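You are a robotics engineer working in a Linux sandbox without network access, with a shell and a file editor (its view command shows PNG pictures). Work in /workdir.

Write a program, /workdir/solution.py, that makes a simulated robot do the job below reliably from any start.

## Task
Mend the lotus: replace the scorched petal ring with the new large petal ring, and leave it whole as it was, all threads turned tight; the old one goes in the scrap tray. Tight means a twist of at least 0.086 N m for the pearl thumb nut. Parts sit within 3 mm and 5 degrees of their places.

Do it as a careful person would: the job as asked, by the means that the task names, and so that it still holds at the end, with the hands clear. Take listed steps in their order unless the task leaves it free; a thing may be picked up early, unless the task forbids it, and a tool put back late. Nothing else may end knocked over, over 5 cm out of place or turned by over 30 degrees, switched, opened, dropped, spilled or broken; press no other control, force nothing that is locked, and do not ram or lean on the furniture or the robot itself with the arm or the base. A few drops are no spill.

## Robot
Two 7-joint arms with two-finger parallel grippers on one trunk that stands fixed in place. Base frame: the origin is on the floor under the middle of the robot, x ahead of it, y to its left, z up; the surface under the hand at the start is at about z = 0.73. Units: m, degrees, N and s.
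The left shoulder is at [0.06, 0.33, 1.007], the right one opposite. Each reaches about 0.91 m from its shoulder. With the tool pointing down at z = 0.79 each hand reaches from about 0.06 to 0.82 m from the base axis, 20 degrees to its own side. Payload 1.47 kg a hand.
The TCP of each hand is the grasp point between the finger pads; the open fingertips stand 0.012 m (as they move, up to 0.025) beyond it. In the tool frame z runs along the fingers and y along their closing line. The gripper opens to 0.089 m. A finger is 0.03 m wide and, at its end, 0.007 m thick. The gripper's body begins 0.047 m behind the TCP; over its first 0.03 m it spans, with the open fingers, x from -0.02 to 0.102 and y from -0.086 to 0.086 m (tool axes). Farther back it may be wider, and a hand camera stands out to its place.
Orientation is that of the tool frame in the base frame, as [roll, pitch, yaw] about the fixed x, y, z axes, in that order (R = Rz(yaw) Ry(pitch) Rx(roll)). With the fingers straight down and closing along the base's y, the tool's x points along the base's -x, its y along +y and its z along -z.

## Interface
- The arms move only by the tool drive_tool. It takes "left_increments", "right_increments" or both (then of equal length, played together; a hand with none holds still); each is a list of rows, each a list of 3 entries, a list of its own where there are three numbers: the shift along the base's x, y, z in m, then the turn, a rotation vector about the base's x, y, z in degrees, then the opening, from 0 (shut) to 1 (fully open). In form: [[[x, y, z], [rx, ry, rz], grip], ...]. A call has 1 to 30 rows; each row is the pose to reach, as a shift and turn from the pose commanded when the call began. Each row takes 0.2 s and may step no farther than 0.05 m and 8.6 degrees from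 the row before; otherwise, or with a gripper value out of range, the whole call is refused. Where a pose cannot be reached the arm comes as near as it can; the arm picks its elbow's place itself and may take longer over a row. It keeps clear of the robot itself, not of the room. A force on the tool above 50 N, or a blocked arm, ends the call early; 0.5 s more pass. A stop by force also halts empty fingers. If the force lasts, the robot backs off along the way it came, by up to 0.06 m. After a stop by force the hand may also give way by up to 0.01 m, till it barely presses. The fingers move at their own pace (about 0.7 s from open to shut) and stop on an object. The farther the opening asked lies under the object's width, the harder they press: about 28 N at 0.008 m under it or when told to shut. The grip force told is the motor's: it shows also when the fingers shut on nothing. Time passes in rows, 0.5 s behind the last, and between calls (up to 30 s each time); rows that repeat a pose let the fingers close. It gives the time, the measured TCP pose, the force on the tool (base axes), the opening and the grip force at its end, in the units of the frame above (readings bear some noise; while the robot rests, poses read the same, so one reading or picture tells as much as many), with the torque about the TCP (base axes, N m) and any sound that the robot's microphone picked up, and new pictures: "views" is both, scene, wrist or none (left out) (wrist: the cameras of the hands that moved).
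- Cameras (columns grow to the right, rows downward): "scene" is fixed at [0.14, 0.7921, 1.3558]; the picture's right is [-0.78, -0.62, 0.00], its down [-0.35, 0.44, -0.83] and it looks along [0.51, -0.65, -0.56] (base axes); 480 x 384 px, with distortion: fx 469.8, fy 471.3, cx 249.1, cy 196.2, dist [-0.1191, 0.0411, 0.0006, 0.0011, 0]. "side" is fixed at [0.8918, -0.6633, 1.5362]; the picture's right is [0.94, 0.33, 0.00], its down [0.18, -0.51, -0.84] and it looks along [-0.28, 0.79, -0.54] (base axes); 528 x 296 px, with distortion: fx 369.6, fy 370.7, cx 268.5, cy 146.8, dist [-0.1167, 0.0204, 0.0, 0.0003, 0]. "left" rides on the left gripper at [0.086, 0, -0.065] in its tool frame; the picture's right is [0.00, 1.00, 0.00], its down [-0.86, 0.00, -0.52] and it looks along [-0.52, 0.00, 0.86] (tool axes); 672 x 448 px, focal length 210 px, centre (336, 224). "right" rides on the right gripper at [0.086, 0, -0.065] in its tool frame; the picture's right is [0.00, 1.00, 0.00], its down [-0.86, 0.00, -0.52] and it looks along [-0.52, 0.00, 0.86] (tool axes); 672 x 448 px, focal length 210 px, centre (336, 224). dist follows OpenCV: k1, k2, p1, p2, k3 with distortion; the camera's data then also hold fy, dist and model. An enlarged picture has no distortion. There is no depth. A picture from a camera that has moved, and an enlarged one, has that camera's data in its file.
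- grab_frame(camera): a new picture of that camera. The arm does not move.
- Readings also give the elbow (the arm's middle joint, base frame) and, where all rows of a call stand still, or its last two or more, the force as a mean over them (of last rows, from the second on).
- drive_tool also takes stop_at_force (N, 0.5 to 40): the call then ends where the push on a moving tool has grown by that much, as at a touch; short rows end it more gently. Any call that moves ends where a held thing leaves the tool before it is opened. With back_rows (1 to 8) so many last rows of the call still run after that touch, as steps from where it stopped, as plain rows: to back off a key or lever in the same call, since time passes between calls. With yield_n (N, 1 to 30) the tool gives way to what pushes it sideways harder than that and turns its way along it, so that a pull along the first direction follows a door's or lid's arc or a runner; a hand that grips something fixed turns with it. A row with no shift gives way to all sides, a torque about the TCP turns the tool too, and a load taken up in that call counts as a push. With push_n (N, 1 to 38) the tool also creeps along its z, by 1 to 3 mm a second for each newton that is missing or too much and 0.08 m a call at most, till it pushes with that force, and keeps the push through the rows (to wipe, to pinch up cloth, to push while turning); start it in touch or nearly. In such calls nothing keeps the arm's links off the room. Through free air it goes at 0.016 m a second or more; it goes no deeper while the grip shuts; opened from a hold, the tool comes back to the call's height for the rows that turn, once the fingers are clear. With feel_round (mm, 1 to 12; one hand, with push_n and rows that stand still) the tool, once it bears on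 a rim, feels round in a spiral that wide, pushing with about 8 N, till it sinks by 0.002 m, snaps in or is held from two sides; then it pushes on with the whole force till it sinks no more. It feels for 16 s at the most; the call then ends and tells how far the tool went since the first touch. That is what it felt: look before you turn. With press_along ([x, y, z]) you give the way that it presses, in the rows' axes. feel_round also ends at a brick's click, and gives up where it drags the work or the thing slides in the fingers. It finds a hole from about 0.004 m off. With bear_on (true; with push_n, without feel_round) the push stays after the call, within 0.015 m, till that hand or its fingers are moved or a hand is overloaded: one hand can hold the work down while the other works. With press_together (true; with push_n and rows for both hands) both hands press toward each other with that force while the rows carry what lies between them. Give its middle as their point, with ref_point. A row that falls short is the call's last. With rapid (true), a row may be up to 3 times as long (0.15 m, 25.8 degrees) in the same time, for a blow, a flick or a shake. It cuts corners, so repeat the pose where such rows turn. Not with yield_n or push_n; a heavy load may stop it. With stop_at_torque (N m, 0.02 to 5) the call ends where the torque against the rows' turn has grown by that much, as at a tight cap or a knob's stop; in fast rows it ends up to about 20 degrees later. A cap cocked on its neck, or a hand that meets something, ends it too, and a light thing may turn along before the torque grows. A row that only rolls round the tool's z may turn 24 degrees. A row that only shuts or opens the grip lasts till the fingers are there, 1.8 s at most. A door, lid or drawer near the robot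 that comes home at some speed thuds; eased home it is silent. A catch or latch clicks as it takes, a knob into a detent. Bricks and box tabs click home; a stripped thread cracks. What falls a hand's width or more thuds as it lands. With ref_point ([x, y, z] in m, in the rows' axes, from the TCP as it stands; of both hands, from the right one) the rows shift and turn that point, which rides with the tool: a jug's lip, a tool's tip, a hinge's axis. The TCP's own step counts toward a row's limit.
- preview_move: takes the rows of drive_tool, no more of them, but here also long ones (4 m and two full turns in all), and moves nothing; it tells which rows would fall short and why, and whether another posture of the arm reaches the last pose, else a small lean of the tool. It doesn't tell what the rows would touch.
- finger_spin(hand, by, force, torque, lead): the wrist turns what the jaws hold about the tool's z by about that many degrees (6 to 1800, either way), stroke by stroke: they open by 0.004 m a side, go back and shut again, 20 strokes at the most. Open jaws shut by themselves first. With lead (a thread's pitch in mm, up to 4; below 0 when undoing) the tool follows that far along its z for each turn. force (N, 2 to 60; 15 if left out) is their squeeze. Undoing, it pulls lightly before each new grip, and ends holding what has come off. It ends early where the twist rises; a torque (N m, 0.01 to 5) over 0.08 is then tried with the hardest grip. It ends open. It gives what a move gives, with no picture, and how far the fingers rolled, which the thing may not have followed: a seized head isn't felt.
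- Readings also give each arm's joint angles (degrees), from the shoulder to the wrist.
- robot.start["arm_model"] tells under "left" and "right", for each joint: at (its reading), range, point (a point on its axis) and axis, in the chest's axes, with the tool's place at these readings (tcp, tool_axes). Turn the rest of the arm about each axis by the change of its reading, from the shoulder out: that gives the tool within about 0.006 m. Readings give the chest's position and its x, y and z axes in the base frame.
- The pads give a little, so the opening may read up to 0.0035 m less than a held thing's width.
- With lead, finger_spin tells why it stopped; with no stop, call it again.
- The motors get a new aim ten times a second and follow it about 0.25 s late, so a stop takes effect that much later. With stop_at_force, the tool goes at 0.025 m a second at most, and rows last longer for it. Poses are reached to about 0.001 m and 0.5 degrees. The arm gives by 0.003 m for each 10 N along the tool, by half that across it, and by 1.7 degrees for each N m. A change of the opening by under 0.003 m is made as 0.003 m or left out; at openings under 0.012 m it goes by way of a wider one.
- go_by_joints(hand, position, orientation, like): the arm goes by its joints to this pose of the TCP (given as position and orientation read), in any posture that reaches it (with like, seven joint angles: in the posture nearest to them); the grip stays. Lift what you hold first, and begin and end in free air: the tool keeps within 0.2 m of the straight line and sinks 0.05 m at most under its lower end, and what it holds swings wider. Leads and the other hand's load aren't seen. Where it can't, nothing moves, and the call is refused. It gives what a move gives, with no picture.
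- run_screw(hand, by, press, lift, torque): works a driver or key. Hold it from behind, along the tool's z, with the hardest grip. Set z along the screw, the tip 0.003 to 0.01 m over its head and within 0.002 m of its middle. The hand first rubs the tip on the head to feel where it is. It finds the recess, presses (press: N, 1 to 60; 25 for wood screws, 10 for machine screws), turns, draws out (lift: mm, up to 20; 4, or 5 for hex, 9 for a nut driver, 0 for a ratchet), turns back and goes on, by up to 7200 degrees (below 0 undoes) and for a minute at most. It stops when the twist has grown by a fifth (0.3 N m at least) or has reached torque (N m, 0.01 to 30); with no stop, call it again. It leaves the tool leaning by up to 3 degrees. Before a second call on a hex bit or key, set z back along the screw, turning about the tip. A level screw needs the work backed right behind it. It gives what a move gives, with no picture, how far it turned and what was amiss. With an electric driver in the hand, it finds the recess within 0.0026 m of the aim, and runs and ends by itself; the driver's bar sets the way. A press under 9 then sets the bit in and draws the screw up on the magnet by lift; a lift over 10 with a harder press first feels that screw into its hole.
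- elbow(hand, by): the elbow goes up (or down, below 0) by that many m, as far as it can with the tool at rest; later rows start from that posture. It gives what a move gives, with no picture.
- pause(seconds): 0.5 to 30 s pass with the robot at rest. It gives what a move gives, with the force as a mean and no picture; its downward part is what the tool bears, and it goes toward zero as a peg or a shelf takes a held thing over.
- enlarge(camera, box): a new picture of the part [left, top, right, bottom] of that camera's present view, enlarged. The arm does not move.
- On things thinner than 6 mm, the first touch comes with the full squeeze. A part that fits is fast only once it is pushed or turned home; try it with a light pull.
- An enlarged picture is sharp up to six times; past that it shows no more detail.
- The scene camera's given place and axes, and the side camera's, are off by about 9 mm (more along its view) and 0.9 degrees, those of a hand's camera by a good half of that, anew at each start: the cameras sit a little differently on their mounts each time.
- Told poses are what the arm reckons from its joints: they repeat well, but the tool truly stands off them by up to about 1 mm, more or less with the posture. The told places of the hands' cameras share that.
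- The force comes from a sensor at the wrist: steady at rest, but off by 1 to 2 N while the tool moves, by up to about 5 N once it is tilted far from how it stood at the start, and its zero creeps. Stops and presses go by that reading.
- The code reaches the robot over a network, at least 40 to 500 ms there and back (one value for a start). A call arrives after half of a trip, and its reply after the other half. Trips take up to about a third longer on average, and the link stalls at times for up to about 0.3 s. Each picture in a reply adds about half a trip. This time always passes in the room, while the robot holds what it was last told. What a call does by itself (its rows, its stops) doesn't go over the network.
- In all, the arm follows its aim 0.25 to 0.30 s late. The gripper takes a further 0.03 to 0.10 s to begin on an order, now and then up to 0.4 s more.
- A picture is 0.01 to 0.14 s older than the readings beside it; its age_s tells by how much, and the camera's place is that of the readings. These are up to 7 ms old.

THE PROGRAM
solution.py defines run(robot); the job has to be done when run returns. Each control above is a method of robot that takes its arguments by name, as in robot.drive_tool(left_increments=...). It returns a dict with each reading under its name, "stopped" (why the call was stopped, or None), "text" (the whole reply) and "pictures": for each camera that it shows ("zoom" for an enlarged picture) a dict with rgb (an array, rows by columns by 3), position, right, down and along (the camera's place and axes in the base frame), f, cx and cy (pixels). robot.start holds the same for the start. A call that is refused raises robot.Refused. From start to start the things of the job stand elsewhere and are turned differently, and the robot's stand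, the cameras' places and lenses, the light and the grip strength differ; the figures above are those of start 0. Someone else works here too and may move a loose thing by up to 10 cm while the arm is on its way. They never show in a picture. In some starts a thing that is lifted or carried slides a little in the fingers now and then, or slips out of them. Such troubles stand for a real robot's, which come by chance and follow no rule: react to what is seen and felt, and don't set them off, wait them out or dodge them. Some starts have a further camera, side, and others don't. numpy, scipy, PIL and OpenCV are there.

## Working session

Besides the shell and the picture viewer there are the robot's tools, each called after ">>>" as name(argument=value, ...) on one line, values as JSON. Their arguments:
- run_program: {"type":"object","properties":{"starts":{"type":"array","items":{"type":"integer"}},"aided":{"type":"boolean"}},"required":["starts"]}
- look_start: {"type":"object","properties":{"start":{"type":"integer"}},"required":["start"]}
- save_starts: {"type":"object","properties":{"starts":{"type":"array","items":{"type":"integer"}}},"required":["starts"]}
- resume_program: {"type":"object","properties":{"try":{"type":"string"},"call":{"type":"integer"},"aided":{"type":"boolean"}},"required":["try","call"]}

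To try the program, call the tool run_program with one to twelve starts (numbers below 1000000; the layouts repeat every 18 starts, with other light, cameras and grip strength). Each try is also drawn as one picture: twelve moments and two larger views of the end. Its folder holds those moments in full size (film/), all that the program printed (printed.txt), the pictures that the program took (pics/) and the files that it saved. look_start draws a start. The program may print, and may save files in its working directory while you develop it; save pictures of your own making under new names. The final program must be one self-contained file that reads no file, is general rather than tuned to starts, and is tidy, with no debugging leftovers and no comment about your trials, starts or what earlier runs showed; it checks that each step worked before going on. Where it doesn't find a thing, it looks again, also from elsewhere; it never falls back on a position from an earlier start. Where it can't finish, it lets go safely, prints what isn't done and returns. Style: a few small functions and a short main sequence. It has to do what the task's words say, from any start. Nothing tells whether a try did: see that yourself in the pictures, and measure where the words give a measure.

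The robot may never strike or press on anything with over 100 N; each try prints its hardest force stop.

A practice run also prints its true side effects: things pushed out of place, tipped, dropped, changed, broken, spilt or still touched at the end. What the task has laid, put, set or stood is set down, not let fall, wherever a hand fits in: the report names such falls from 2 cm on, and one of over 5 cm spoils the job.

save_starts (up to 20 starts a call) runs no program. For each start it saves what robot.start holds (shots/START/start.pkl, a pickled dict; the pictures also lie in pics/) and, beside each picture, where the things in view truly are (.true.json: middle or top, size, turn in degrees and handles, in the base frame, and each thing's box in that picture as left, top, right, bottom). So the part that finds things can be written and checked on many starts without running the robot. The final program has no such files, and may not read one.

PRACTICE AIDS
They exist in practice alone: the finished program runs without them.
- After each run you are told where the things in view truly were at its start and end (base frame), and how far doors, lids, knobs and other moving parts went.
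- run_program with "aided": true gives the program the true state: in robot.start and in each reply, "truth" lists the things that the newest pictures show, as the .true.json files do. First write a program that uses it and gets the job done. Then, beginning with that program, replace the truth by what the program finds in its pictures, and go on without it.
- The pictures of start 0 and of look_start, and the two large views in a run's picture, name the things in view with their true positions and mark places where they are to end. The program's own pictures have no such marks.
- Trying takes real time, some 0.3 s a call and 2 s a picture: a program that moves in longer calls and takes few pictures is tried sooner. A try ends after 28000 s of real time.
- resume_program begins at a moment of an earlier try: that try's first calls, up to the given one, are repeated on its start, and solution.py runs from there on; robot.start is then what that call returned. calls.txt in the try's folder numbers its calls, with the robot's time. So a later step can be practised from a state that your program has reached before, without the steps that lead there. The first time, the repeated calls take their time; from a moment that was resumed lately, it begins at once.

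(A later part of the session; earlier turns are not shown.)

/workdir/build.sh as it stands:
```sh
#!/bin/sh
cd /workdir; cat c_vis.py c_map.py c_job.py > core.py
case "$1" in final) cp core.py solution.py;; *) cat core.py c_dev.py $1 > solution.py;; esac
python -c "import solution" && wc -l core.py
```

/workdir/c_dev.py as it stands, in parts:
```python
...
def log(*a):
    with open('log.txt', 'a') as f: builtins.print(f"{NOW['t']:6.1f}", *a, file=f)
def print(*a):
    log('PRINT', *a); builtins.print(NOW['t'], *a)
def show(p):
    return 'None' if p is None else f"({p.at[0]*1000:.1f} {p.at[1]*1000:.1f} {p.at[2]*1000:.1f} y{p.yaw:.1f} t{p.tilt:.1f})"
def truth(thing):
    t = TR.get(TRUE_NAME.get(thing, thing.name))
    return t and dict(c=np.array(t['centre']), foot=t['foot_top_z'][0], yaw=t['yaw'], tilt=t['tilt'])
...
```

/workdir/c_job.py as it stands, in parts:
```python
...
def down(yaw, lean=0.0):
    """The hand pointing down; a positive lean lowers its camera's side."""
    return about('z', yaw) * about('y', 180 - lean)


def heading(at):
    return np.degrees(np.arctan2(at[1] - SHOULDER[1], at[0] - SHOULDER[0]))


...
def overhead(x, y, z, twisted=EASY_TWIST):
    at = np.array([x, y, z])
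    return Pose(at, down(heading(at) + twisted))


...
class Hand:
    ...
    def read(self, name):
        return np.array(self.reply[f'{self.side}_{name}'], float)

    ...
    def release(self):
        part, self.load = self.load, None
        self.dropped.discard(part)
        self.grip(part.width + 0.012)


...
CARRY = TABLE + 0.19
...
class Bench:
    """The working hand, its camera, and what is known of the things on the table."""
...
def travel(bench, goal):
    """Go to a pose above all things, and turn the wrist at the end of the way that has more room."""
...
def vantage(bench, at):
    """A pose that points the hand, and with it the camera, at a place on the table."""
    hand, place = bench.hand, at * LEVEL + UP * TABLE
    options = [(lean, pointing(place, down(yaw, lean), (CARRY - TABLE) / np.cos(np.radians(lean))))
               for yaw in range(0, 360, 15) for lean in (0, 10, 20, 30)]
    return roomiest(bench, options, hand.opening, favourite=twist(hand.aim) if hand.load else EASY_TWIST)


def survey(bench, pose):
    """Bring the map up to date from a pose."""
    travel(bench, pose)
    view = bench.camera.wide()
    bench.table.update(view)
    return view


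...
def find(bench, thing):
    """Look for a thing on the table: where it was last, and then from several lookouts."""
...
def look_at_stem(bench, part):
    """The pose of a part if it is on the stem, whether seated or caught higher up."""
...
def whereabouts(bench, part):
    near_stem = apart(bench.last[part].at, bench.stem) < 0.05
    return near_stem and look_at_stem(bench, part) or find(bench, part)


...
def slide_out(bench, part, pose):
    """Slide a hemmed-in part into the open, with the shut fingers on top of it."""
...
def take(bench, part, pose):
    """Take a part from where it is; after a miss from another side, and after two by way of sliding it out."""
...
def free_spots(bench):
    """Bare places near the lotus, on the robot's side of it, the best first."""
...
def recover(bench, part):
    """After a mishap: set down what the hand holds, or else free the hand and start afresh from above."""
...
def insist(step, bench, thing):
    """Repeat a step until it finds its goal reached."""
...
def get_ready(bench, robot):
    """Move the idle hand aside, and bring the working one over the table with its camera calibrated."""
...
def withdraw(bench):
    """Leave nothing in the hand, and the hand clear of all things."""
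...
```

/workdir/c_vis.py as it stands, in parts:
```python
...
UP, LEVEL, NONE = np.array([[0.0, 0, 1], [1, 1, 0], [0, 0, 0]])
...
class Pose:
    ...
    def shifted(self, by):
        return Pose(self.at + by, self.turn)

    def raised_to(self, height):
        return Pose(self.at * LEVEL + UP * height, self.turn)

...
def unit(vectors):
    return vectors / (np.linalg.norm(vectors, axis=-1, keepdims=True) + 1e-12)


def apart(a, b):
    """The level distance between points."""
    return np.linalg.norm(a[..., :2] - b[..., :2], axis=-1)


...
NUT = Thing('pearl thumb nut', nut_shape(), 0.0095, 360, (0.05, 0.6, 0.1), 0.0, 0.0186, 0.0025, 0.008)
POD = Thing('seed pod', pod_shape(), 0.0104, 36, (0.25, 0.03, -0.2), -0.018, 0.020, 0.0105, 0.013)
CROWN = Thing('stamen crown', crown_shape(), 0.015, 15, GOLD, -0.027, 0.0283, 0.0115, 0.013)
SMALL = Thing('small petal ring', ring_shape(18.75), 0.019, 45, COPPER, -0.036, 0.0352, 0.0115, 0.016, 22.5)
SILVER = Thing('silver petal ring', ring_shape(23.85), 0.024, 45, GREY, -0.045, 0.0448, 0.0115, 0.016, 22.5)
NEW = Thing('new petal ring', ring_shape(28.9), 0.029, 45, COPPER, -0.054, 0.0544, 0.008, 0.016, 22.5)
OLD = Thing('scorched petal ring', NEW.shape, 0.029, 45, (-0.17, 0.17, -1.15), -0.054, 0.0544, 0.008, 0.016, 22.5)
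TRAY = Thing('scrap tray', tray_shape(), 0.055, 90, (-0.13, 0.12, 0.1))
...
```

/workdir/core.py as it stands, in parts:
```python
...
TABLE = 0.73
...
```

```bash
cd /workdir && awk '$1>535 && $1<760' runs/017_start4/log.txt | grep -v ' NO ' | cut -c1-200 | head -150
```

```text
 535.8     . d 1 [0.5984 0.0802 0.8767] [-179.8 -0.2 -172.5] [0.0 0.3 0.0] 0.0292 18.8  
 536.7     . d 1 [0.5983 0.0805 0.8746] [-179.8 -0.2 -172.5] [0.1 0.5 0.2] 0.0292 18.1  
 537.6     . d 1 [0.5985 0.0802 0.8731] [-179.8 -0.2 -172.5] [0.0 0.4 0.0] 0.0292 18.4  
 539.4     . d 6 [0.5987 0.08 0.8518] [-179.8 -0.2 -172.5] [0.2 0.3 -0.1] 0.0292 18.4  
 540.9     . d 8 [0.5989 0.0798 0.8502] [-179.8 -0.2 -172.5] [0.0 0.5 0.3] 0.0292 19.0  TOUCH
 542.1     . d 2 [0.5989 0.0798 0.8502] [-179.8 -0.2 -172.5] [0.2 0.3 0.0] 0.0404 0.0  
 543.2     . d 2 [0.5985 0.0801 0.8931] [-179.8 -0.1 -172.4] [0.1 0.1 -0.3] 0.0404 0.0  
 543.2 > mount stamen crown
 544.3     . d 2 [0.5972 0.0803 0.8936] [-179.7 -0.1 -170.2] [0.0 0.3 0.0] 0.0404 0.1  
 544.3   see 067 stamen crown OK 0.56 (598.9 79.6 813.6 y7.7 t0.1) ERR -0.1 -0.4 0.6 yaw -0.3 truetilt 0 n=3 1.1s
 544.3 > mount seed pod
 544.3   best (514.2 -26.1 920.0 y-0.0 t180.0) twist 38 z [ 0.  0. -1.] awk 0 0.0s
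 544.3 > survey
 548.0     . d 9 [0.5136 -0.0259 0.9201] [-179.8 0.0 179.9] [0.3 0.4 -0.1] 0.0404 0.1 [51, 23, -16, 95, 7, 62, -147] 
 548.0   wide 068_wide
 548.0   see 069 seed pod OK 0.68 (514.0 -26.2 729.4 y36.1 t0.2) ERR 0.0 -0.2 -0.6 yaw 0.1 truetilt 0 n=190 3.1s
 548.0   best (514.0 -26.2 920.0 y-0.0 t180.0) twist 38 z [ 0.  0. -1.] awk 0 0.0s
 548.0 > survey
 553.1     . d 1 [0.5137 -0.0258 0.9201] [-179.8 0.0 179.9] [0.3 0.3 0.0] 0.0404 0.2  
 553.1   wide 070_wide
 553.1 > pick_up seed pod
 553.1   best (514.0 -26.2 765.1 y0.1 t180.0) twist 38 z [ 0.  0. -1.] awk 0 0.0s
 555.1     . d 2 [0.5137 -0.0259 0.9201] [-179.8 0.0 179.9] [0.3 0.2 0.0] 0.0344 0.0  
 556.5     . d 4 [0.5147 -0.0257 0.7952] [-179.8 -0.1 179.9] [0.0 0.3 0.0] 0.0344 0.1  
 556.5   see 071 seed pod OK 0.79 (513.8 -26.3 730.8 y36.2 t0.1) ERR -0.2 -0.3 0.8 yaw 0.2 truetilt 0 n=12 0.9s
 558.5     . d 1 [0.5133 -0.0267 0.7951] [179.8 -0.3 -179.6] [0.3 0.4 -0.2] 0.0344 0.0  
 560.4     . d 6 [0.5137 -0.0266 0.7663] [179.9 0.3 -179.6] [0.2 0.2 -0.1] 0.0344 0.0  
 561.9     . d 2 [0.5138 -0.0267 0.7666] [180.0 0.3 -179.6] [0.1 0.1 0.1] 0.02 18.4  
 562.8     . d 1 [0.5134 -0.0262 0.778] [179.9 0.3 -179.6] [-0.1 0.2 -0.1] 0.02 18.4  
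 562.8 > put_on
 562.8 > over_stem
 564.0     . d 13 [0.514 -0.0263 0.8611] [180.0 0.0 -179.6] [0.0 0.2 -0.4] 0.0172 0.1 [50, 27, -13, 99, 7, 54, -146] STOP stopped in row 4 (left hand): the held thing left the tool; the commanded pose
 564.0 PRINT the seed pod slipped out of the fingers; it may have moved the part below
 564.0 > recover seed pod
 565.2     . d 2 [0.5142 -0.0264 0.8614] [180.0 0.0 -179.6] [-0.2 0.1 0.1] 0.032 0.0  
 567.3     . d 7 [0.5141 -0.0261 1.0788] [180.0 0.0 -179.6] [0.1 0.1 -0.4] 0.032 0.0  
 568.8 > clear seed pod
 568.8   best (513.9 -26.3 920.0 y-0.0 t180.0) twist 38 z [ 0.  0. -1.] awk 0 0.0s
 568.8 > survey
 572.5     . d 15 [0.514 -0.0273 0.9199] [179.9 0.0 -179.9] [0.1 0.3 -0.1] 0.032 0.0 [29, 23, 11, 95, -5, 63, -138] 
 572.5   wide 072_wide
 572.5   see 074 seed pod OK 0.49 (516.7 -34.9 739.7 y-83.7 t89.8) ERR 0.6 0.1 12.7 yaw -17.7 truetilt 90 n=190 2.9s
 572.5   best (516.7 -34.9 920.0 y-0.0 t180.0) twist 39 z [ 0.  0. -1.] awk 0 0.0s
 572.5 > survey
 581.5     . d 2 [0.5171 -0.0352 0.9206] [179.9 0.0 -179.8] [-0.1 0.3 -0.2] 0.032 0.0  
 581.5   wide 075_wide
 581.5 > pick_up seed pod
 581.5   best (517.1 -54.0 758.0 y81.3 t160.0) twist 121 z [ 0.05  0.34 -0.94] awk 9 0.0s
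 583.0     . d 2 [0.5171 -0.035 0.9207] [179.9 0.0 179.9] [0.1 0.4 0.0] 0.0352 0.1  
 587.7     . d 19 [0.5167 -0.0537 0.7875] [179.7 20.0 -98.7] [0.2 0.6 -0.2] 0.0352 0.0 [49, 46, -5, 79, -13, 68, -47] 
 587.7 PRINT the seed pod is no longer where it was; trying again
 587.7 > recover seed pod
 591.1     . d 9 [0.5064 -0.0421 1.0809] [179.8 19.9 -98.7] [0.0 0.4 0.2] 0.0352 0.1 [49, 40, -4, 41, -14, 111, -57] 
 594.0 > clear seed pod
 594.0   best (517.7 -44.8 920.0 y-0.0 t180.0) twist 39 z [ 0.  0. -1.] awk 0 0.0s
 594.0 > survey
 597.9     . d 16 [0.5181 -0.0451 0.9195] [179.8 -0.2 -180.0] [-0.2 0.3 0.1] 0.0352 0.0 [33, 26, 8, 90, -4, 64, -138] 
 597.9   wide 077_wide
 597.9   see 079 seed pod OK 0.54 (478.7 -138.4 740.5 y140.2 t90.4) ERR -0.2 -0.7 14.5 yaw -17.8 truetilt 90 n=190 2.4s
 597.9   best (478.7 -138.4 920.0 y-15.0 t180.0) twist 33 z [ 0. -0. -1.] awk 0 0.0s
 597.9 > survey
 605.9     . d 7 [0.479 -0.1389 0.9203] [-179.7 0.1 165.0] [-0.1 0.2 0.0] 0.0352 0.2  
 605.9   wide 080_wide
 605.9 > pick_up seed pod
 605.9   best (463.1 -127.5 758.6 y-24.8 t160.0) twist 24 z [ 0.31 -0.14 -0.94] awk 1 0.0s
 607.5     . d 2 [0.479 -0.1389 0.9202] [-179.7 0.1 165.1] [0.1 0.1 0.0] 0.0352 0.0  
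 610.2     . d 10 [0.4637 -0.128 0.7887] [-179.9 20.1 155.2] [-0.2 -0.2 0.0] 0.0352 0.0 [43, 32, 7, 111, -32, 22, -129] 
 610.2   see 081 seed pod OK 0.64 (479.3 -137.8 740.7 y140.3 t90.3) ERR 0.4 -0.0 14.7 yaw -17.7 truetilt 90 n=12 1.0s
 612.3     . d 1 [0.4642 -0.1272 0.7888] [-179.9 20.0 155.2] [0.0 -0.1 -0.2] 0.0352 0.0  
 614.1     . d 6 [0.4642 -0.1269 0.7588] [180.0 20.1 155.1] [-0.2 0.4 0.8] 0.0352 0.3  
 615.6     . d 2 [0.4642 -0.127 0.7593] [180.0 20.1 155.1] [-1.1 1.0 3.9] 0.0216 17.9  
 616.6     . d 1 [0.4633 -0.1261 0.7701] [-180.0 20.0 155.1] [-0.1 -0.1 -0.4] 0.0216 17.8  
 616.6 > park
 616.6   best (514.0 -26.0 920.0 y-15.0 t180.0) twist 23 z [ 0. -0. -1.] awk 1 0.0s
 616.6 > survey
 620.2     . d 14 [0.5139 -0.0259 0.9199] [179.7 0.1 165.0] [0.0 -0.1 -0.3] 0.0216 17.1 [26, 23, 14, 95, -6, 63, -153] 
 620.2   wide 082_wide
 620.2 > set_down
 620.2   best (467.8 149.1 753.9 y60.0 t120.0) twist 84 z [-0.43 -0.75 -0.5 ] awk 5 0.2s
 626.0     . d 21 [0.4683 0.1492 0.9203] [-179.9 -45.0 -120.0] [0.4 -0.1 -0.3] 0.0212 17.2 [3, 12, 2, 116, 40, 78, -133] 
 628.1     . d 7 [0.4685 0.1487 0.7683] [-179.7 -59.9 -120.4] [0.3 0.0 0.0] 0.02 16.9  
 630.4     . d 14 [0.4674 0.1487 0.7559] [-179.8 -59.9 -120.3] [0.2 -0.2 0.1] 0.02 16.9 [0, 40, 1, 110, 50, 76, -153] TOUCH
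 631.7     . d 2 [0.4674 0.1487 0.7559] [-179.8 -59.9 -120.3] [0.3 -0.3 0.0] 0.032 0.0  
 632.5     . d 1 [0.4672 0.1493 0.7753] [179.9 -60.0 -120.0] [0.0 -0.2 -0.3] 0.032 0.2  
 632.5 > clear seed pod
 632.5   best (459.6 133.7 920.0 y15.0 t180.0) twist 41 z [ 0.  0. -1.] awk 1 0.0s
 632.5 > survey
 637.3     . d 20 [0.4594 0.1334 0.9197] [-179.9 -0.2 -164.8] [0.0 0.2 -0.1] 0.032 0.1 [16, -2, 10, 127, 1, 55, -139] 
 637.3   wide 083_wide
 637.3   see 085 seed pod OK 0.54 (461.3 143.2 740.7 y73.8 t90.9) ERR 0.8 -0.1 13.7 yaw 17.8 truetilt 90 n=190 2.6s
 637.3   best (461.3 143.2 920.0 y15.0 t180.0) twist 40 z [ 0.  0. -1.] awk 0 0.0s
 637.3 > survey
 646.0     . d 3 [0.4615 0.1425 0.9196] [-179.8 -0.3 -165.0] [-0.2 -0.1 -0.1] 0.032 0.1  
 646.0   wide 086_wide
 646.0 > pick_up seed pod
 646.0   best (466.6 161.7 758.7 y-106.2 t160.0) twist 276 z [-0.1  -0.33 -0.94] awk 24 0.0s
 647.7     . d 2 [0.4608 0.1434 0.92] [-179.8 -0.3 -165.0] [-0.1 0.2 -0.1] 0.0352 0.0  
 652.6     . d 21 [0.4617 0.1436 0.9202] [179.8 -0.1 0.6] [0.0 0.3 -0.1] 0.0352 0.0 [13, -2, 12, 128, 1, 54, 25] 
 656.6     . d 17 [0.4667 0.1615 0.7894] [-179.9 20.0 73.7] [0.2 -0.2 0.1] 0.0352 0.1 [8, 14, 8, 134, 31, 37, 64] 
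 656.6   see 087 seed pod OK 0.66 (462.3 143.5 740.3 y73.9 t90.3) ERR 1.8 0.1 13.3 yaw 17.9 truetilt 90 n=12 0.7s
 658.4     . d 1 [0.4678 0.1614 0.789] [180.0 19.9 73.8] [-0.2 0.2 -0.2] 0.0352 0.1  
 660.5     . d 7 [0.4675 0.162 0.7585] [180.0 19.9 73.8] [-0.2 0.2 0.5] 0.0352 0.0  
 661.7     . d 2 [0.4675 0.1624 0.7592] [179.9 19.9 73.8] [-0.7 0.3 2.7] 0.02 18.5  
 662.6     . d 1 [0.4671 0.1629 0.7702] [180.0 19.9 73.8] [-0.2 0.0 -0.3] 0.02 18.5  
 662.6 > park
 662.6   best (514.0 -26.0 920.0 y-120.0 t180.0) twist 278 z [-0. -0. -1.] awk 24 0.0s
 662.6 > survey
 666.8     . d 17 [0.514 -0.0261 0.92] [179.6 0.0 60.4] [-0.1 0.2 -0.4] 0.02 18.1 [23, 23, 18, 95, -8, 62, 104] 
 666.8   wide 088_wide
 666.8 > set_down
 666.8   best (456.0 151.0 754.1 y90.0 t120.0) twist 114 z [-0.   -0.87 -0.5 ] awk 8 0.2s
 672.5     . d 21 [0.4561 0.1509 0.9202] [-179.8 0.0 -27.5] [-0.1 0.4 -0.2] 0.02 18.8 [15, -4, 10, 129, 0, 55, -4] 
 677.4     . d 21 [0.4567 0.151 0.7683] [-179.9 -59.8 -90.2] [0.3 -0.3 -0.9] 0.02 18.7 [10, 26, -10, 134, 81, 66, -158] 
 679.7     . d 14 [0.4564 0.1507 0.7561] [-179.9 -59.8 -90.2] [0.5 -0.2 -0.1] 0.02 18.8 [10, 29, -10, 133, 82, 66, -159] TOUCH
 681.0     . d 2 [0.4564 0.1506 0.7561] [-179.9 -59.8 -90.2] [0.2 -0.4 -0.5] 0.0324 0.0  
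 681.8     . d 1 [0.4557 0.1506 0.7755] [180.0 -59.7 -90.1] [0.3 -0.7 -0.5] 0.0324 0.0  
 681.8 > clear seed pod
 681.8   best (456.4 133.8 920.0 y15.0 t180.0) twist 41 z [ 0.  0. -1.] awk 1 0.0s
 681.8 > survey
 686.9     . d 21 [0.456 0.1337 0.9201] [179.9 -7.0 -156.5] [-0.2 0.0 -0.1] 0.0324 0.1 [25, 1, -1, 123, 6, 61, -136] 
 688.2     . d 3 [0.4561 0.1339 0.9199] [179.9 -0.2 -164.8] [-0.2 0.4 -0.2] 0.0324 0.0  
 688.2   wide 089_wide
 688.2   see 090 seed pod OK 0.72 (456.4 135.4 729.1 y2.5 t0.2) ERR 0.4 -0.5 -0.9 yaw -0.5 truetilt 0 n=190 3.1s
 688.2 > mount stamen crown
 693.7     . d 2 [0.4563 0.1339 0.92] [-180.0 -0.2 -164.8] [0.0 0.2 -0.3] 0.0404 0.0  
 695.9     . d 7 [0.5977 0.0805 0.8926] [-179.7 -0.3 -170.0] [0.0 0.3 -0.2] 0.0404 0.0  
 695.9   see 091 stamen crown OK 0.58 (598.7 79.8 813.9 y7.7 t0.2) ERR -0.3 -0.2 0.9 yaw -0.3 truetilt 0 n=3 0.7s
 695.9 > mount seed pod
 695.9   best (456.4 135.5 920.0 y15.0 t180.0) twist 41 z [ 0.  0. -1.] awk 1 0.0s
 695.9 > survey
 699.1     . d 8 [0.4568 0.1357 0.9203] [179.9 0.1 -164.9] [-0.1 0.1 0.0] 0.0404 0.1  
 699.1   wide 092_wide
 699.1   see 093 seed pod OK 0.71 (456.1 135.3 729.2 y2.4 t0.3) ERR 0.1 -0.7 -0.8 yaw -0.6 truetilt 0 n=190 3.1s
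 699.1   best (456.1 135.3 920.0 y15.0 t180.0) twist 41 z [ 0.  0. -1.] awk 1 0.0s
 699.1 > survey
 704.5     . d 1 [0.4559 0.135 0.9204] [179.9 0.1 -164.9] [0.0 0.0 -0.1] 0.0404 0.0  
 704.5   wide 094_wide
 704.5 > pick_up seed pod
 704.5   best (456.1 135.4 764.9 y2.4 t180.0) twist 29 z [ 0.  0. -1.] awk 1 0.0s
 706.4     . d 2 [0.4559 0.1351 0.9203] [179.9 0.1 -164.9] [0.2 0.0 0.0] 0.0344 0.0  
 708.3     . d 6 [0.4569 0.1355 0.7946] [-180.0 -0.2 -177.7] [0.0 0.0 -0.1] 0.0344 0.0  
 708.3   see 095 seed pod OK 0.76 (455.8 135.6 730.8 y2.5 t0.1) ERR -0.2 -0.4 0.8 yaw -0.5 truetilt 0 n=12 0.9s
 710.2     . d 1 [0.455 0.1356 0.7949] [-180.0 -0.1 -177.7] [0.0 -0.1 -0.2] 0.0344 0.2  
 712.1     . d 6 [0.4563 0.136 0.7668] [-179.9 -0.1 -177.2] [0.0 0.0 -0.1] 0.0344 0.0  
 713.5     . d 2 [0.4561 0.1361 0.7666] [180.0 -0.1 -177.3] [-0.1 0.2 -0.1] 0.02 19.0  
 714.4     . d 1 [0.4558 0.1363 0.7785] [180.0 -0.1 -177.2] [0.2 0.3 -0.2] 0.02 18.7  
 714.4 > put_on
 714.4 > over_stem
 716.9     . d 13 [0.5111 0.1141 0.9202] [-180.0 0.0 -162.4] [0.1 -0.1 -0.2] 0.0172 0.0 [24, 8, 2, 115, 0, 57, -137] STOP stopped in row 10 (left hand): the held thing left the tool; the commanded pos
 716.9 PRINT the seed pod slipped out of the fingers; it may have moved the part below
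```

```bash
cd /workdir && for d in runs/*; do [ -f $d/log.txt ] && grep -H -E 'held thing left|slipped out|askew' $d/log.txt | cut -c1-170; done | sed 's/runs\///; s/\/log.txt//' | head -70; ls runs | tr '\n' ' '
```

```text
009_start1:EVENT t=109.6 [0.6289 0.1456 0.8162] [-179.1 -0.2 -172.8] [-0.2 -0.3 0.0] 0.0115 0.0 STOP stopped in row 3 (left hand): the held thing left the to
009_start1:EVENT t=135.6 [0.6982 0.08 0.889] [-179.9 -0.2 -163.8] [-0.4 -0.1 0.3] 0.0211 0.0 STOP stopped in row 4 (left hand): the held thing left the tool;
009_start1:EVENT t=246.3 [0.6981 0.08 0.8905] [180.0 0.0 177.4] [-0.8 -0.8 0.3] 0.0282 0.0 STOP stopped in row 5 (left hand): the held thing left the tool; t
009_start1:EVENT t=264.8 [0.6975 0.0798 0.8858] [-179.9 0.0 -171.3] [-0.6 -0.2 -1.0] 0.0368 0.2 STOP stopped in row 6 (left hand): the held thing left the to
009_start1:EVENT t=286.5 [0.6982 0.0799 0.8772] [-179.9 0.0 -141.7] [-0.5 -0.4 -0.1] 0.0464 0.0 STOP stopped in row 7 (left hand): the held thing left the to
009_start1:EVENT t=317.5 [0.7004 0.0818 0.8799] [179.8 -0.1 -141.3] [-0.2 -0.2 -0.2] 0.0461 0.0 STOP stopped in row 1 (left hand): the held thing left the to
009_start1:hover t=317.5 [0.7004 0.0818 0.8799] [179.8 -0.1 -141.3] [-0.2 -0.2 -0.2] 0.0461 0.0 STOP stopped in row 1 (left hand): the held thing left the to
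009_start1:EVENT t=319.0 [0.6996 0.082 0.8926] [179.7 -0.1 -141.4] [-0.7 -0.4 -0.4] 0.0461 0.0 STOP stopped in row 1 (left hand): the held thing left the too
009_start1:EVENT t=335.6 [0.6986 0.0682 0.8778] [179.9 0.1 -141.3] [-0.2 -0.6 -0.6] 0.0461 0.1 STOP stopped in row 1 (left hand): the held thing left the too
009_start1:hover t=335.6 [0.6986 0.0682 0.8778] [179.9 0.1 -141.3] [-0.2 -0.6 -0.6] 0.0461 0.1 STOP stopped in row 1 (left hand): the held thing left the too
009_start1:EVENT t=356.8 [0.693 0.0897 0.874] [179.9 20.0 173.2] [0.0 -1.1 0.8] 0.0464 0.2 STOP stopped in row 1 (left hand): the held thing left the tool; t
009_start1:hover t=356.8 [0.693 0.0897 0.874] [179.9 20.0 173.2] [0.0 -1.1 0.8] 0.0464 0.2 STOP stopped in row 1 (left hand): the held thing left the tool; t
009_start14:EVENT t=332.0 [0.705 0.0287 0.8915] [179.9 7.1 -158.2] [-0.3 0.0 -0.8] 0.012 0.0 STOP stopped in row 3 (left hand): the held thing left the tool;
010_start1:EVENT t=103.3 [0.548 0.0199 0.8823] [-179.9 -0.2 -180.0] [-0.3 -0.4 -0.1] 0.007 0.1 STOP stopped in row 17 (left hand): the held thing left the to
010_start1:EVENT t=304.2 [0.6986 0.0802 0.8937] [179.8 -0.1 -157.9] [-0.4 -0.2 -0.1] 0.0282 6.7 STOP stopped in row 5 (left hand): the held thing left the to
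010_start4:EVENT t=307.3 [0.5978 0.0802 0.8935] [179.9 -0.3 -171.8] [-0.1 0.3 -0.3] 0.0208 0.1 STOP stopped in row 4 (left hand): the held thing left the too
011_start4:EVENT t=307.6 [0.5983 0.0792 0.893] [-179.8 0.0 -171.7] [0.0 0.5 -0.1] 0.0208 0.0 STOP stopped in row 4 (left hand): the held thing left the tool;
011_start4:t=307.6 [0.5983 0.0792 0.893] [-179.8 0.0 -171.7] [0.0 0.5 -0.1] 0.0208 0.0 STOP stopped in row 4 (left hand): the held thing left the tool; the c
014_start6: 185.4     . d 21 [0.4617 0.0827 0.9197] [180.0 0.0 107.1] [0.0 -0.1 0.1] 0.0101 0.0 STOP stopped in row 8 (left hand): the held thing left the to
014_start6: 185.4 PRINT the pearl thumb nut slipped out of the fingers; trying again
015_start1: 266.2     . d 21 [0.5022 0.0956 0.8895] [-179.9 -60.1 -90.1] [-1.2 -0.8 0.3] 0.0154 0.0 STOP stopped in row 21 (left hand): the held thing left t
015_start1: 266.2 MISHAP the pearl thumb nut slipped out of the fingers
015_start1: 330.2     . d 21 [0.5107 0.1884 0.913] [179.9 19.9 103.1] [-0.4 -0.9 -0.4] 0.016 0.1 STOP stopped in row 5 (left hand): the held thing left the t
015_start1: 330.2 MISHAP the pearl thumb nut slipped out of the fingers
015_start10: 595.6     . d 21 [0.4494 0.1517 0.9201] [180.0 -3.1 -168.1] [0.3 -0.3 0.3] 0.0248 0.2 STOP stopped in row 8 (left hand): the held thing left the
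015_start10: 595.6 PRINT RESULT stamen crown FAILED the stamen crown slipped out of the fingers
015_start4: 149.8     . d 5 [0.4779 0.0179 0.8784] [-179.8 -57.3 -126.9] [0.2 0.0 -0.1] 0.01 0.0 STOP stopped in row 5 (left hand): the held thing left the t
015_start4: 149.8 PRINT RESULT pearl thumb nut FAILED the pearl thumb nut slipped out of the fingers
015_start9: 371.1     . d 18 [0.4591 0.0311 0.9215] [180.0 -0.7 179.9] [0.2 -0.2 0.1] 0.0148 0.0 STOP stopped in row 18 (left hand): the held thing left the 
015_start9: 371.1 MISHAP the pearl thumb nut slipped out of the fingers
015_start9:1075.5     . d 1 [0.4553 -0.0572 0.7662] [179.9 20.0 -176.6] [-0.2 -0.3 -0.7] 0.048 0.2 STOP stopped in row 1 (left hand): the held thing left the
015_start9:1075.5 MISHAP the new petal ring slipped out of the fingers
015_start9:1100.9     . d 1 [0.4581 -0.0573 0.7673] [-180.0 19.9 -177.6] [-0.1 -0.1 -0.2] 0.0516 0.0 STOP stopped in row 1 (left hand): the held thing left t
015_start9:1100.9 MISHAP the new petal ring slipped out of the fingers
015_start9:1125.9     . d 1 [0.4578 -0.0551 0.7667] [-179.9 20.1 -178.3] [-0.6 -0.4 -0.1] 0.0516 0.0 STOP stopped in row 1 (left hand): the held thing left t
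015_start9:1125.9 MISHAP the new petal ring slipped out of the fingers
015_start9:1150.4     . d 2 [0.4589 -0.0548 0.7573] [-180.0 19.9 -179.1] [-0.3 0.2 0.9] 0.0512 0.0 STOP stopped in row 2 (left hand): the held thing left the
015_start9:1174.8     . d 2 [0.4648 -0.0555 0.7584] [179.8 20.2 179.0] [0.2 -0.4 0.8] 0.0512 0.1 STOP stopped in row 2 (left hand): the held thing left the t
015_start9:1260.5     . d 2 [0.3464 0.0175 0.7581] [-179.8 20.0 173.4] [-0.9 1.0 3.1] 0.052 25.2 STOP stopped in row 2 (left hand): the held thing left the t
015_start9:1261.7 MISHAP the scorched petal ring slipped out of the fingers
015_start9:1296.1     . d 1 [0.3472 0.0183 0.7656] [179.8 19.9 174.0] [-0.3 0.1 -0.7] 0.0516 0.2 STOP stopped in row 1 (left hand): the held thing left the t
015_start9:1296.1 MISHAP the scorched petal ring slipped out of the fingers
015_start9:1368.4     . d 2 [0.3546 0.0149 0.7569] [180.0 19.7 174.1] [-0.4 -0.4 1.5] 0.0524 2.0 STOP stopped in row 2 (left hand): the held thing left the t
015_start9:1403.2     . d 2 [0.3555 0.0131 0.7569] [180.0 20.2 174.6] [-0.7 0.5 3.3] 0.0528 2.5 STOP stopped in row 2 (left hand): the held thing left the to
016_start1: 191.5     . d 10 [0.6344 0.083 0.9199] [-179.7 -0.1 -160.1] [-0.1 -0.6 -0.2] 0.0173 0.1 [32, 33, -12, 80, 8, 68, -141] STOP stopped in row 5 (lef
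016_start1: 191.5 PRINT the seed pod slipped out of the fingers; trying again
016_start14: 326.6 PRINT the new petal ring sits askew in the fingers; trying again
016_start4: 530.7     . d 14 [0.5628 0.0511 0.9196] [179.8 -0.6 -174.7] [-0.1 0.2 0.0] 0.016 0.1 [36, 23, -8, 95, 4, 63, -148] STOP stopped in row 12 (left h
016_start4: 530.7 PRINT the pearl thumb nut slipped out of the fingers; it may have moved the part below
017_start17: 355.7     . d 20 [0.5657 0.3947 0.9203] [-180.0 0.0 -155.5] [-0.1 0.5 -0.6] 0.0512 0.0 [6, 10, -14, 112, 3, 58, -165] STOP stopped in row 7 (lef
017_start17: 355.7 PRINT the new petal ring slipped out of the fingers; it may have moved the part below
017_start29: 177.2     . d 8 [0.5886 0.1471 0.9195] [179.8 0.2 126.0] [-0.2 0.0 0.5] 0.0097 0.1  STOP stopped in row 4 (left hand): the held thing left the t
017_start29: 177.2 PRINT the pearl thumb nut slipped out of the fingers; trying again
017_start31: 214.2     . d 8 [0.5973 0.0804 0.8873] [180.0 0.0 -172.2] [0.0 0.1 -0.5] 0.0251 0.1  STOP stopped in row 8 (left hand): the held thing left the 
017_start31: 214.2 PRINT the stamen crown slipped out of the fingers; trying again
017_start4: 483.8 PRINT the stamen crown sits askew in the fingers; trying again
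017_start4: 564.0     . d 13 [0.514 -0.0263 0.8611] [180.0 0.0 -179.6] [0.0 0.2 -0.4] 0.0172 0.1 [50, 27, -13, 99, 7, 54, -146] STOP stopped in row 4 (left h
017_start4: 564.0 PRINT the seed pod slipped out of the fingers; it may have moved the part below
017_start4: 716.9     . d 13 [0.5111 0.1141 0.9202] [-180.0 0.0 -162.4] [0.1 -0.1 -0.2] 0.0172 0.0 [24, 8, 2, 115, 0, 57, -137] STOP stopped in row 10 (left 
017_start4: 716.9 PRINT the seed pod slipped out of the fingers; it may have moved the part below
002_start0 003_start0 004_start0 005_start1 005_start3 006_start0 006_start3 006_start5 006_start7 007_start0 007_start3 008_start0 008_start3 009_start1 009_start11 009_start14 009_start16 010_start0 010_start1 010_start10 010_start13 010_start15 010_start2 010_start3 010_start4 010_start5 010_start6 010_start8 010_start9 011_start4 012_start4 013_start4 014_start0 014_start3 014_start6 015_start1 015_start10 015_start2 015_start4 015_start5 015_start7 015_start8 015_start9 016_start1 016_start14 016_start20 016_start21 016_start23 016_start25 016_start26 016_start27 016_start29 016_start30 016_start31 016_start4 017_start1 017_start14 017_start17 017_start29 017_start31 017_start4 
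```

View /workdir/runs/017_start4/film.png

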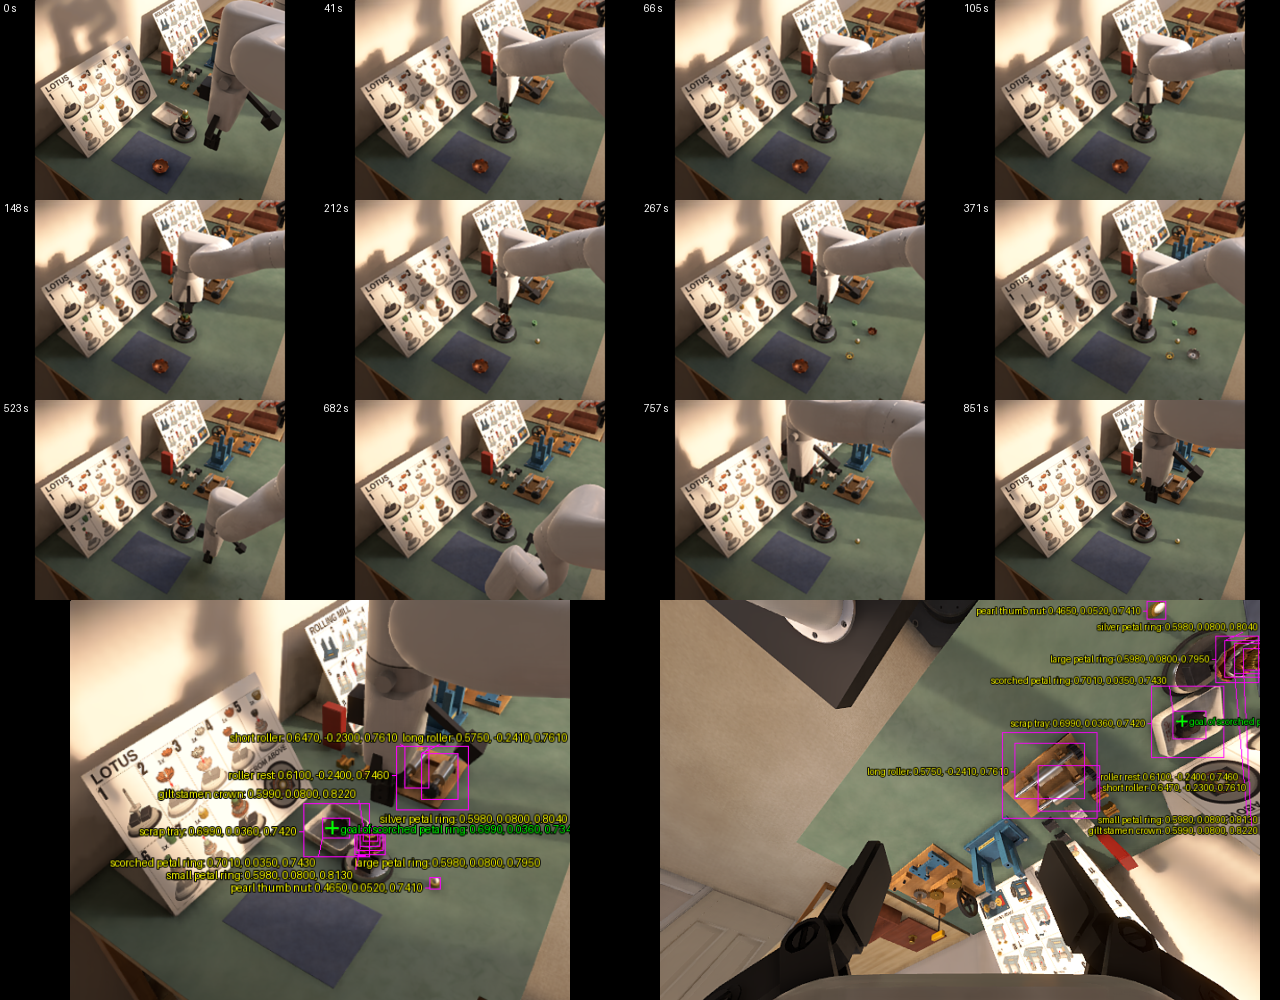

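```bash
cd /workdir && python - <<'E'
s=open('c_job.py').read()
s=s.replace("""    near_stem = apart(bench.last[part].at, bench.stem) < 0.05
    return near_stem and look_at_stem(bench, part) or find(bench, part)""","""    maybe_on_stem = apart(bench.last[part].at, bench.stem) < 0.05 or part in bench.hand.dropped
    return maybe_on_stem and look_at_stem(bench, part) or find(bench, part)""")
open('c_job.py','w').write(s)
E
cat > x_drop.py <<'E'


def MAIN(robot):
    rng = np.random.default_rng(int(abs(robot.start['left_position'][0] * 1e4 + robot.start['left_position'][1] * 1e7)) + SEED)
    bench = Bench(robot); hand = bench.hand
    get_ready(bench, robot)
    insist(find_lotus, bench, NUT)
    insist(find, bench, NEW)
    insist(find, bench, TRAY)
    def drop(part):
        spot = free_spots(bench)[0]
        kind = rng.choice(['lean', 'flat', 'flat', 'stem'])
        if kind == 'lean':
            travel(bench, Pose(spot, down(heading(spot) + 90, -rng.uniform(35, 60))).raised_to(TABLE + rng.uniform(0.06, 0.1)))
        elif kind == 'stem':
            travel(bench, hand.aim.raised_to(rng.uniform(0.89, 0.92)).shifted(rng.normal(0, 0.002, 3)))
        else:
            travel(bench, overhead(*(bench.stem + (spot - bench.stem) * rng.uniform(0.05, 1))[:2], CARRY))
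        bench.last[part] = hand.pose * hand.hold
        hand.release(); robot.pause(seconds=2); hand.dropped.add(part)
        log('DROP', part.name, kind)
        recover(bench, part)
    for part in (NUT, POD, CROWN, SMALL, SILVER, OLD):
        try:
            take(bench, part, whereabouts(bench, part))
            drop(part)
        except Mishap as e:
            log('MISHAP', e); recover(bench, part)
        try:
            insist(scrap if part is OLD else clear, bench, part)
            log('RESULT', part.name, 'ok', truth(part))
        except Unfinished as e:
            print('RESULT', part.name, 'FAILED', e)
            if hand.load: hand.release()
    withdraw(bench)
SEED = 1
E
cat > x_slide.py <<'E'


def MAIN(robot):
    bench = Bench(robot); hand = bench.hand
    get_ready(bench, robot)
    insist(find_lotus, bench, NUT)
    insist(find, bench, NEW)
    insist(find, bench, TRAY)
    def test(part):
        pose = find(bench, part)
        log('RESULT before', part.name, show(pose))
        survey(bench, vantage(bench, pose.at))
        slide_out(bench, part, pose)
        log('RESULT meant', part.name, show(bench.last[part]))
        recover(bench, part)
        log('RESULT after', part.name, show(find(bench, part)))
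    test(NEW)
    for part in (NUT, POD, CROWN):
        take(bench, part, whereabouts(bench, part))
        spot = free_spots(bench)[0]
        spot = bench.stem * LEVEL + unit((spot - bench.stem) * LEVEL) * 0.085
        travel(bench, Pose(spot, down(heading(spot) + 90, -60 if TOPPLE else 0)).raised_to(TABLE + 0.06 if TOPPLE else TABLE + 0.042))
        bench.last[part] = hand.pose * hand.hold
        hand.release(); robot.pause(seconds=2)
        recover(bench, part)
        test(part)
        insist(clear, bench, part)
    withdraw(bench)
TOPPLE = True
E
./build.sh x_slide.py
```

```text
1271 core.py
```

>>> run_program(starts=[3,5], aided=true)

```text
start 3: the program crashed; ended at 215 s after 117 calls; force stops 1, the hardest at 50 N; side effects: lotus nut is still touched; picture: runs/018_start3/film.png
truly, at the start (base frame, m): large petal ring middle [0.68, 0.299, 0.741], turned -130.0 degrees; silver petal ring middle [0.648, 0.13, 0.804], turned -67.0 degrees; small petal ring middle [0.648, 0.13, 0.813], turned -90.0 degrees; gilt stamen crown middle [0.648, 0.13, 0.822], turned -67.0 degrees; jade seed pod middle [0.648, 0.13, 0.831], turned -90.0 degrees; pearl thumb nut middle [0.648, 0.13, 0.851], turned -90.0 degrees; scorched petal ring middle [0.648, 0.13, 0.795], turned -90.0 degrees; scrap dish top [0.767, 0.104, 0.734], turned 148.0 degrees; long roller middle [0.625, -0.191, 0.761], turned -180.0 degrees
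truly, at the end (base frame, m): large petal ring middle [0.678, 0.304, 0.741], turned -140.0 degrees; silver petal ring middle [0.648, 0.13, 0.804], turned -67.0 degrees; small petal ring middle [0.648, 0.13, 0.813], turned -90.0 degrees; gilt stamen crown middle [0.648, 0.13, 0.822], turned -67.0 degrees; jade seed pod middle [0.648, 0.13, 0.831], turned -90.0 degrees; pearl thumb nut middle [0.578, 0.059, 0.821], turned -89.0 degrees; scorched petal ring middle [0.648, 0.13, 0.795], turned -90.0 degrees; scrap dish top [0.767, 0.104, 0.734], turned 148.0 degrees; scrap tray middle [0.767, 0.104, 0.742], turned 148.0 degrees; long roller middle [0.625, -0.191, 0.761], turned -180.0 degrees; short roller middle [0.697, -0.18, 0.761], turned -180.0 degrees; roller rest middle [0.66, -0.19, 0.746], turned -90.0 degrees; bronze bearing middle [0.783, -0.12, 0.739], turned -90.0 degrees; white nylon saddle middle [0.783, -0.19, 0.749], turned -90.0 degrees; bronze bearing middle [0.851, -0.12, 0.739], turned -90.0 degrees; white nylon saddle middle [0.851, -0.19, 0.749], turned -90.0 degrees
Traceback (most recent call last):
  File "solution.py", line 1351, in run
    try: MAIN(Spy(robot))
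         ~~~~^^^^^^^^^^^^
  File "solution.py", line 1376, in MAIN
    travel(bench, Pose(spot, down(heading(spot) + 90, -60 if TOPPLE else 0)).raised_to(TABLE + 0.06 if TOPPLE else TABLE + 0.042))
    ~~~~~~^^^^^^^^^^^^^^^^^^^^^^^^^^^^^^^^^^^^^^^^^^^^^^^^^^^^^^^^^^^^^^^^^^^^^^^^^^^^^^^^^^^^^^^^^^^^^^^^^^^^^^^^^^^^^^^^^^^^^^^^
  File "solution.py", line 724, in travel
    bench.hand.move(*[stop for last, stop in zip([start] + stops, stops) if not stop.is_near(last)], goal)
    ~~~~~~~~~~~~~~~^^^^^^^^^^^^^^^^^^^^^^^^^^^^^^^^^^^^^^^^^^^^^^^^^^^^^^^^^^^^^^^^^^^^^^^^^^^^^^^^^^^^^^^
  File "solution.py", line 594, in move
    raise Mishap('the hand was held up on its way')
<run_path>.Mishap: the hand was held up on its way

start 5: the program crashed; ended at 183 s after 112 calls; force stops 0; side effects: lotus nut is still touched; lotus stamens is still touched; picture: runs/018_start5/film.png
truly, at the start (base frame, m): large petal ring middle [0.622, 0.213, 0.741], turned -22.0 degrees; silver petal ring middle [0.648, 0.08, 0.804], turned -67.0 degrees; small petal ring middle [0.648, 0.08, 0.813], turned -90.0 degrees; gilt stamen crown middle [0.648, 0.08, 0.822], turned -67.0 degrees; jade seed pod middle [0.648, 0.08, 0.831], turned -90.0 degrees; pearl thumb nut middle [0.648, 0.08, 0.851], turned -90.0 degrees; scorched petal ring middle [0.648, 0.08, 0.795], turned -90.0 degrees; scrap dish top [0.694, -0.072, 0.734], turned -94.0 degrees; long roller middle [0.625, -0.241, 0.761], turned -180.0 degrees; roller rest middle [0.66, -0.24, 0.746], turned -90.0 degrees; short roller middle [0.697, -0.23, 0.761], turned -180.0 degrees; scrap tray middle [0.694, -0.072, 0.742], turned -94.0 degrees
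truly, at the end (base frame, m): large petal ring middle [0.619, 0.212, 0.741], turned -30.0 degrees; silver petal ring middle [0.648, 0.08, 0.804], turned -65.0 degrees; small petal ring middle [0.648, 0.08, 0.813], turned -86.0 degrees; gilt stamen crown middle [0.648, 0.079, 0.822], turned -62.0 degrees; jade seed pod middle [0.648, 0.079, 0.832], turned -89.0 degrees; pearl thumb nut middle [0.559, 0.053, 0.798], turned -95.0 degrees; scorched petal ring middle [0.648, 0.08, 0.795], turned -90.0 degrees; scrap dish top [0.694, -0.072, 0.734], turned -94.0 degrees; scrap tray middle [0.694, -0.072, 0.742], turned -94.0 degrees; long roller middle [0.625, -0.241, 0.761], turned -180.0 degrees; short roller middle [0.697, -0.23, 0.761], turned -180.0 degrees; roller rest middle [0.66, -0.24, 0.746], turned -90.0 degrees; bronze bearing middle [0.783, -0.17, 0.739], turned -90.0 degrees; bronze bearing middle [0.851, -0.17, 0.739], turned -90.0 degrees; white nylon saddle middle [0.783, -0.24, 0.749], turned -90.0 degrees; lotus leaflet middle [0.932, 0.193, 0.863], turned -91.0 degrees
Traceback (most recent call last):
  File "solution.py", line 1351, in run
    try: MAIN(Spy(robot))
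         ~~~~^^^^^^^^^^^^
  File "solution.py", line 1376, in MAIN
    travel(bench, Pose(spot, down(heading(spot) + 90, -60 if TOPPLE else 0)).raised_to(TABLE + 0.06 if TOPPLE else TABLE + 0.042))
    ~~~~~~^^^^^^^^^^^^^^^^^^^^^^^^^^^^^^^^^^^^^^^^^^^^^^^^^^^^^^^^^^^^^^^^^^^^^^^^^^^^^^^^^^^^^^^^^^^^^^^^^^^^^^^^^^^^^^^^^^^^^^^^
  File "solution.py", line 724, in travel
    bench.hand.move(*[stop for last, stop in zip([start] + stops, stops) if not stop.is_near(last)], goal)
    ~~~~~~~~~~~~~~~^^^^^^^^^^^^^^^^^^^^^^^^^^^^^^^^^^^^^^^^^^^^^^^^^^^^^^^^^^^^^^^^^^^^^^^^^^^^^^^^^^^^^^^
  File "solution.py", line 594, in move
    raise Mishap('the hand was held up on its way')
<run_path>.Mishap: the hand was held up on its way
```

```bash
cd /workdir && for s in 3 5; do sed -n '/> slide_out/,/RESULT after/p' runs/018_start$s/log.txt | cut -c1-330; done
```

```text
  47.5 > slide_out new petal ring
  47.5   best (680.1 299.5 774.4 y30.0 t180.0) twist 33 z [ 0.  0. -1.] awk 0 0.0s
  50.1     . d 2 [0.6799 0.2996 0.9197] [-180.0 -0.1 -149.9] [0.1 -0.1 0.3] 0.0 22.6  
  51.9     . d 4 [0.6802 0.299 0.7936] [-180.0 -0.1 -149.9] [-0.1 0.0 0.1] 0.0 22.8  
  56.0     . d 16 [0.6805 0.2988 0.7652] [-180.0 -0.1 -149.9] [-0.2 0.4 0.8] 0.0 22.3 [6, 44, -4, 89, 4, 48, -149] TOUCH
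  59.6     . d 14 [0.6867 0.3387 0.7606] [-180.0 -0.1 -150.0] [0.1 0.1 0.7] 0.0 22.9 [2, 45, -4, 87, 4, 48, -153] 
  60.8     . d 1 [0.6873 0.3382 0.7914] [-179.9 0.0 -149.9] [0.1 0.5 0.3] 0.0 22.6  
  60.8 RESULT meant new petal ring (687.1 338.8 730.2 y4.6 t0.2)
  60.8 > recover new petal ring
  62.6     . d 2 [0.687 0.3383 0.7906] [-180.0 -0.1 -149.9] [-0.1 0.3 0.1] 0.0673 0.0  
  65.2     . d 9 [0.6808 0.3388 1.0786] [-180.0 -0.1 -149.9] [-0.1 0.3 0.0] 0.067 0.1 [0, 35, -2, 50, 1, 95, -151] 
  67.3   best (687.1 338.8 920.0 y30.0 t180.0) twist 29 z [ 0.  0. -1.] awk 1 0.0s
  67.3 > survey
  70.6     . d 12 [0.6881 0.3392 0.9201] [179.8 -0.5 -150.1] [0.2 0.3 0.2] 0.0673 0.0 [7, 34, -11, 77, 6, 69, -155] 
  70.6   wide 016_wide
  70.6   see 017 new petal ring OK 0.74 (678.3 302.9 730.2 y40.1 t0.1) ERR 0.3 -1.1 -1.8 yaw 0.1 truetilt 0 n=24 2.9s
  70.6 RESULT after new petal ring (678.3 302.9 730.2 y40.1 t0.1)
  36.0 > slide_out new petal ring
  36.0   best (622.3 212.4 774.4 y30.0 t180.0) twist 42 z [ 0.  0. -1.] awk 1 0.0s
  38.0     . d 2 [0.6227 0.2119 0.9203] [-180.0 -0.1 -150.0] [-0.3 0.1 0.1] 0.0 22.6  
  39.6     . d 4 [0.6219 0.2128 0.7933] [-180.0 -0.2 -150.0] [0.0 -0.1 0.0] 0.0 22.7  
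  43.5     . d 16 [0.6222 0.2126 0.7653] [-180.0 -0.2 -150.0] [-0.2 0.2 0.3] 0.0 22.3 [17, 36, -6, 103, 5, 42, -142] TOUCH
  47.0     . d 14 [0.6152 0.2512 0.7607] [-179.9 0.2 -150.0] [0.0 -0.2 0.4] 0.0 23.0 [14, 34, -6, 107, 5, 40, -145] 
  47.8     . d 1 [0.6147 0.2521 0.7908] [-179.9 0.2 -150.0] [-0.2 0.2 -0.2] 0.0 23.0  
  47.8 RESULT meant new petal ring (615.4 251.8 730.2 y22.8 t0.1)
  47.8 > recover new petal ring
  49.4     . d 2 [0.6152 0.2519 0.7912] [-179.9 0.2 -150.0] [-0.1 0.0 0.2] 0.0672 0.1  
  51.8     . d 9 [0.6155 0.2518 1.0798] [-179.9 0.2 -150.0] [0.0 0.2 -0.5] 0.0669 0.0 [12, 17, -5, 76, 1, 86, -143] 
  53.2   best (615.4 251.8 920.0 y30.0 t180.0) twist 38 z [ 0.  0. -1.] awk 0 0.0s
  53.2 > survey
  55.9     . d 10 [0.6158 0.2523 0.9205] [179.9 -0.3 -149.9] [-0.5 0.2 -0.1] 0.0672 0.1 [15, 20, -8, 99, 3, 62, -144] 
  55.9   wide 011_wide
  55.9   see 012 new petal ring NO 0.07 (613.9 247.1 749.6 y4.4 t177.9) ERR -4.7 35.2 17.6 yaw -10.6 truetilt 0 n=24 1.8s
  55.9   see 013 new petal ring OK 0.71 (619.2 211.3 730.2 y15.0 t0.3) ERR 0.2 -0.6 -1.8 yaw -0.0 truetilt 0 n=24 2.2s
  55.9 RESULT after new petal ring (619.2 211.3 730.2 y15.0 t0.3)
```

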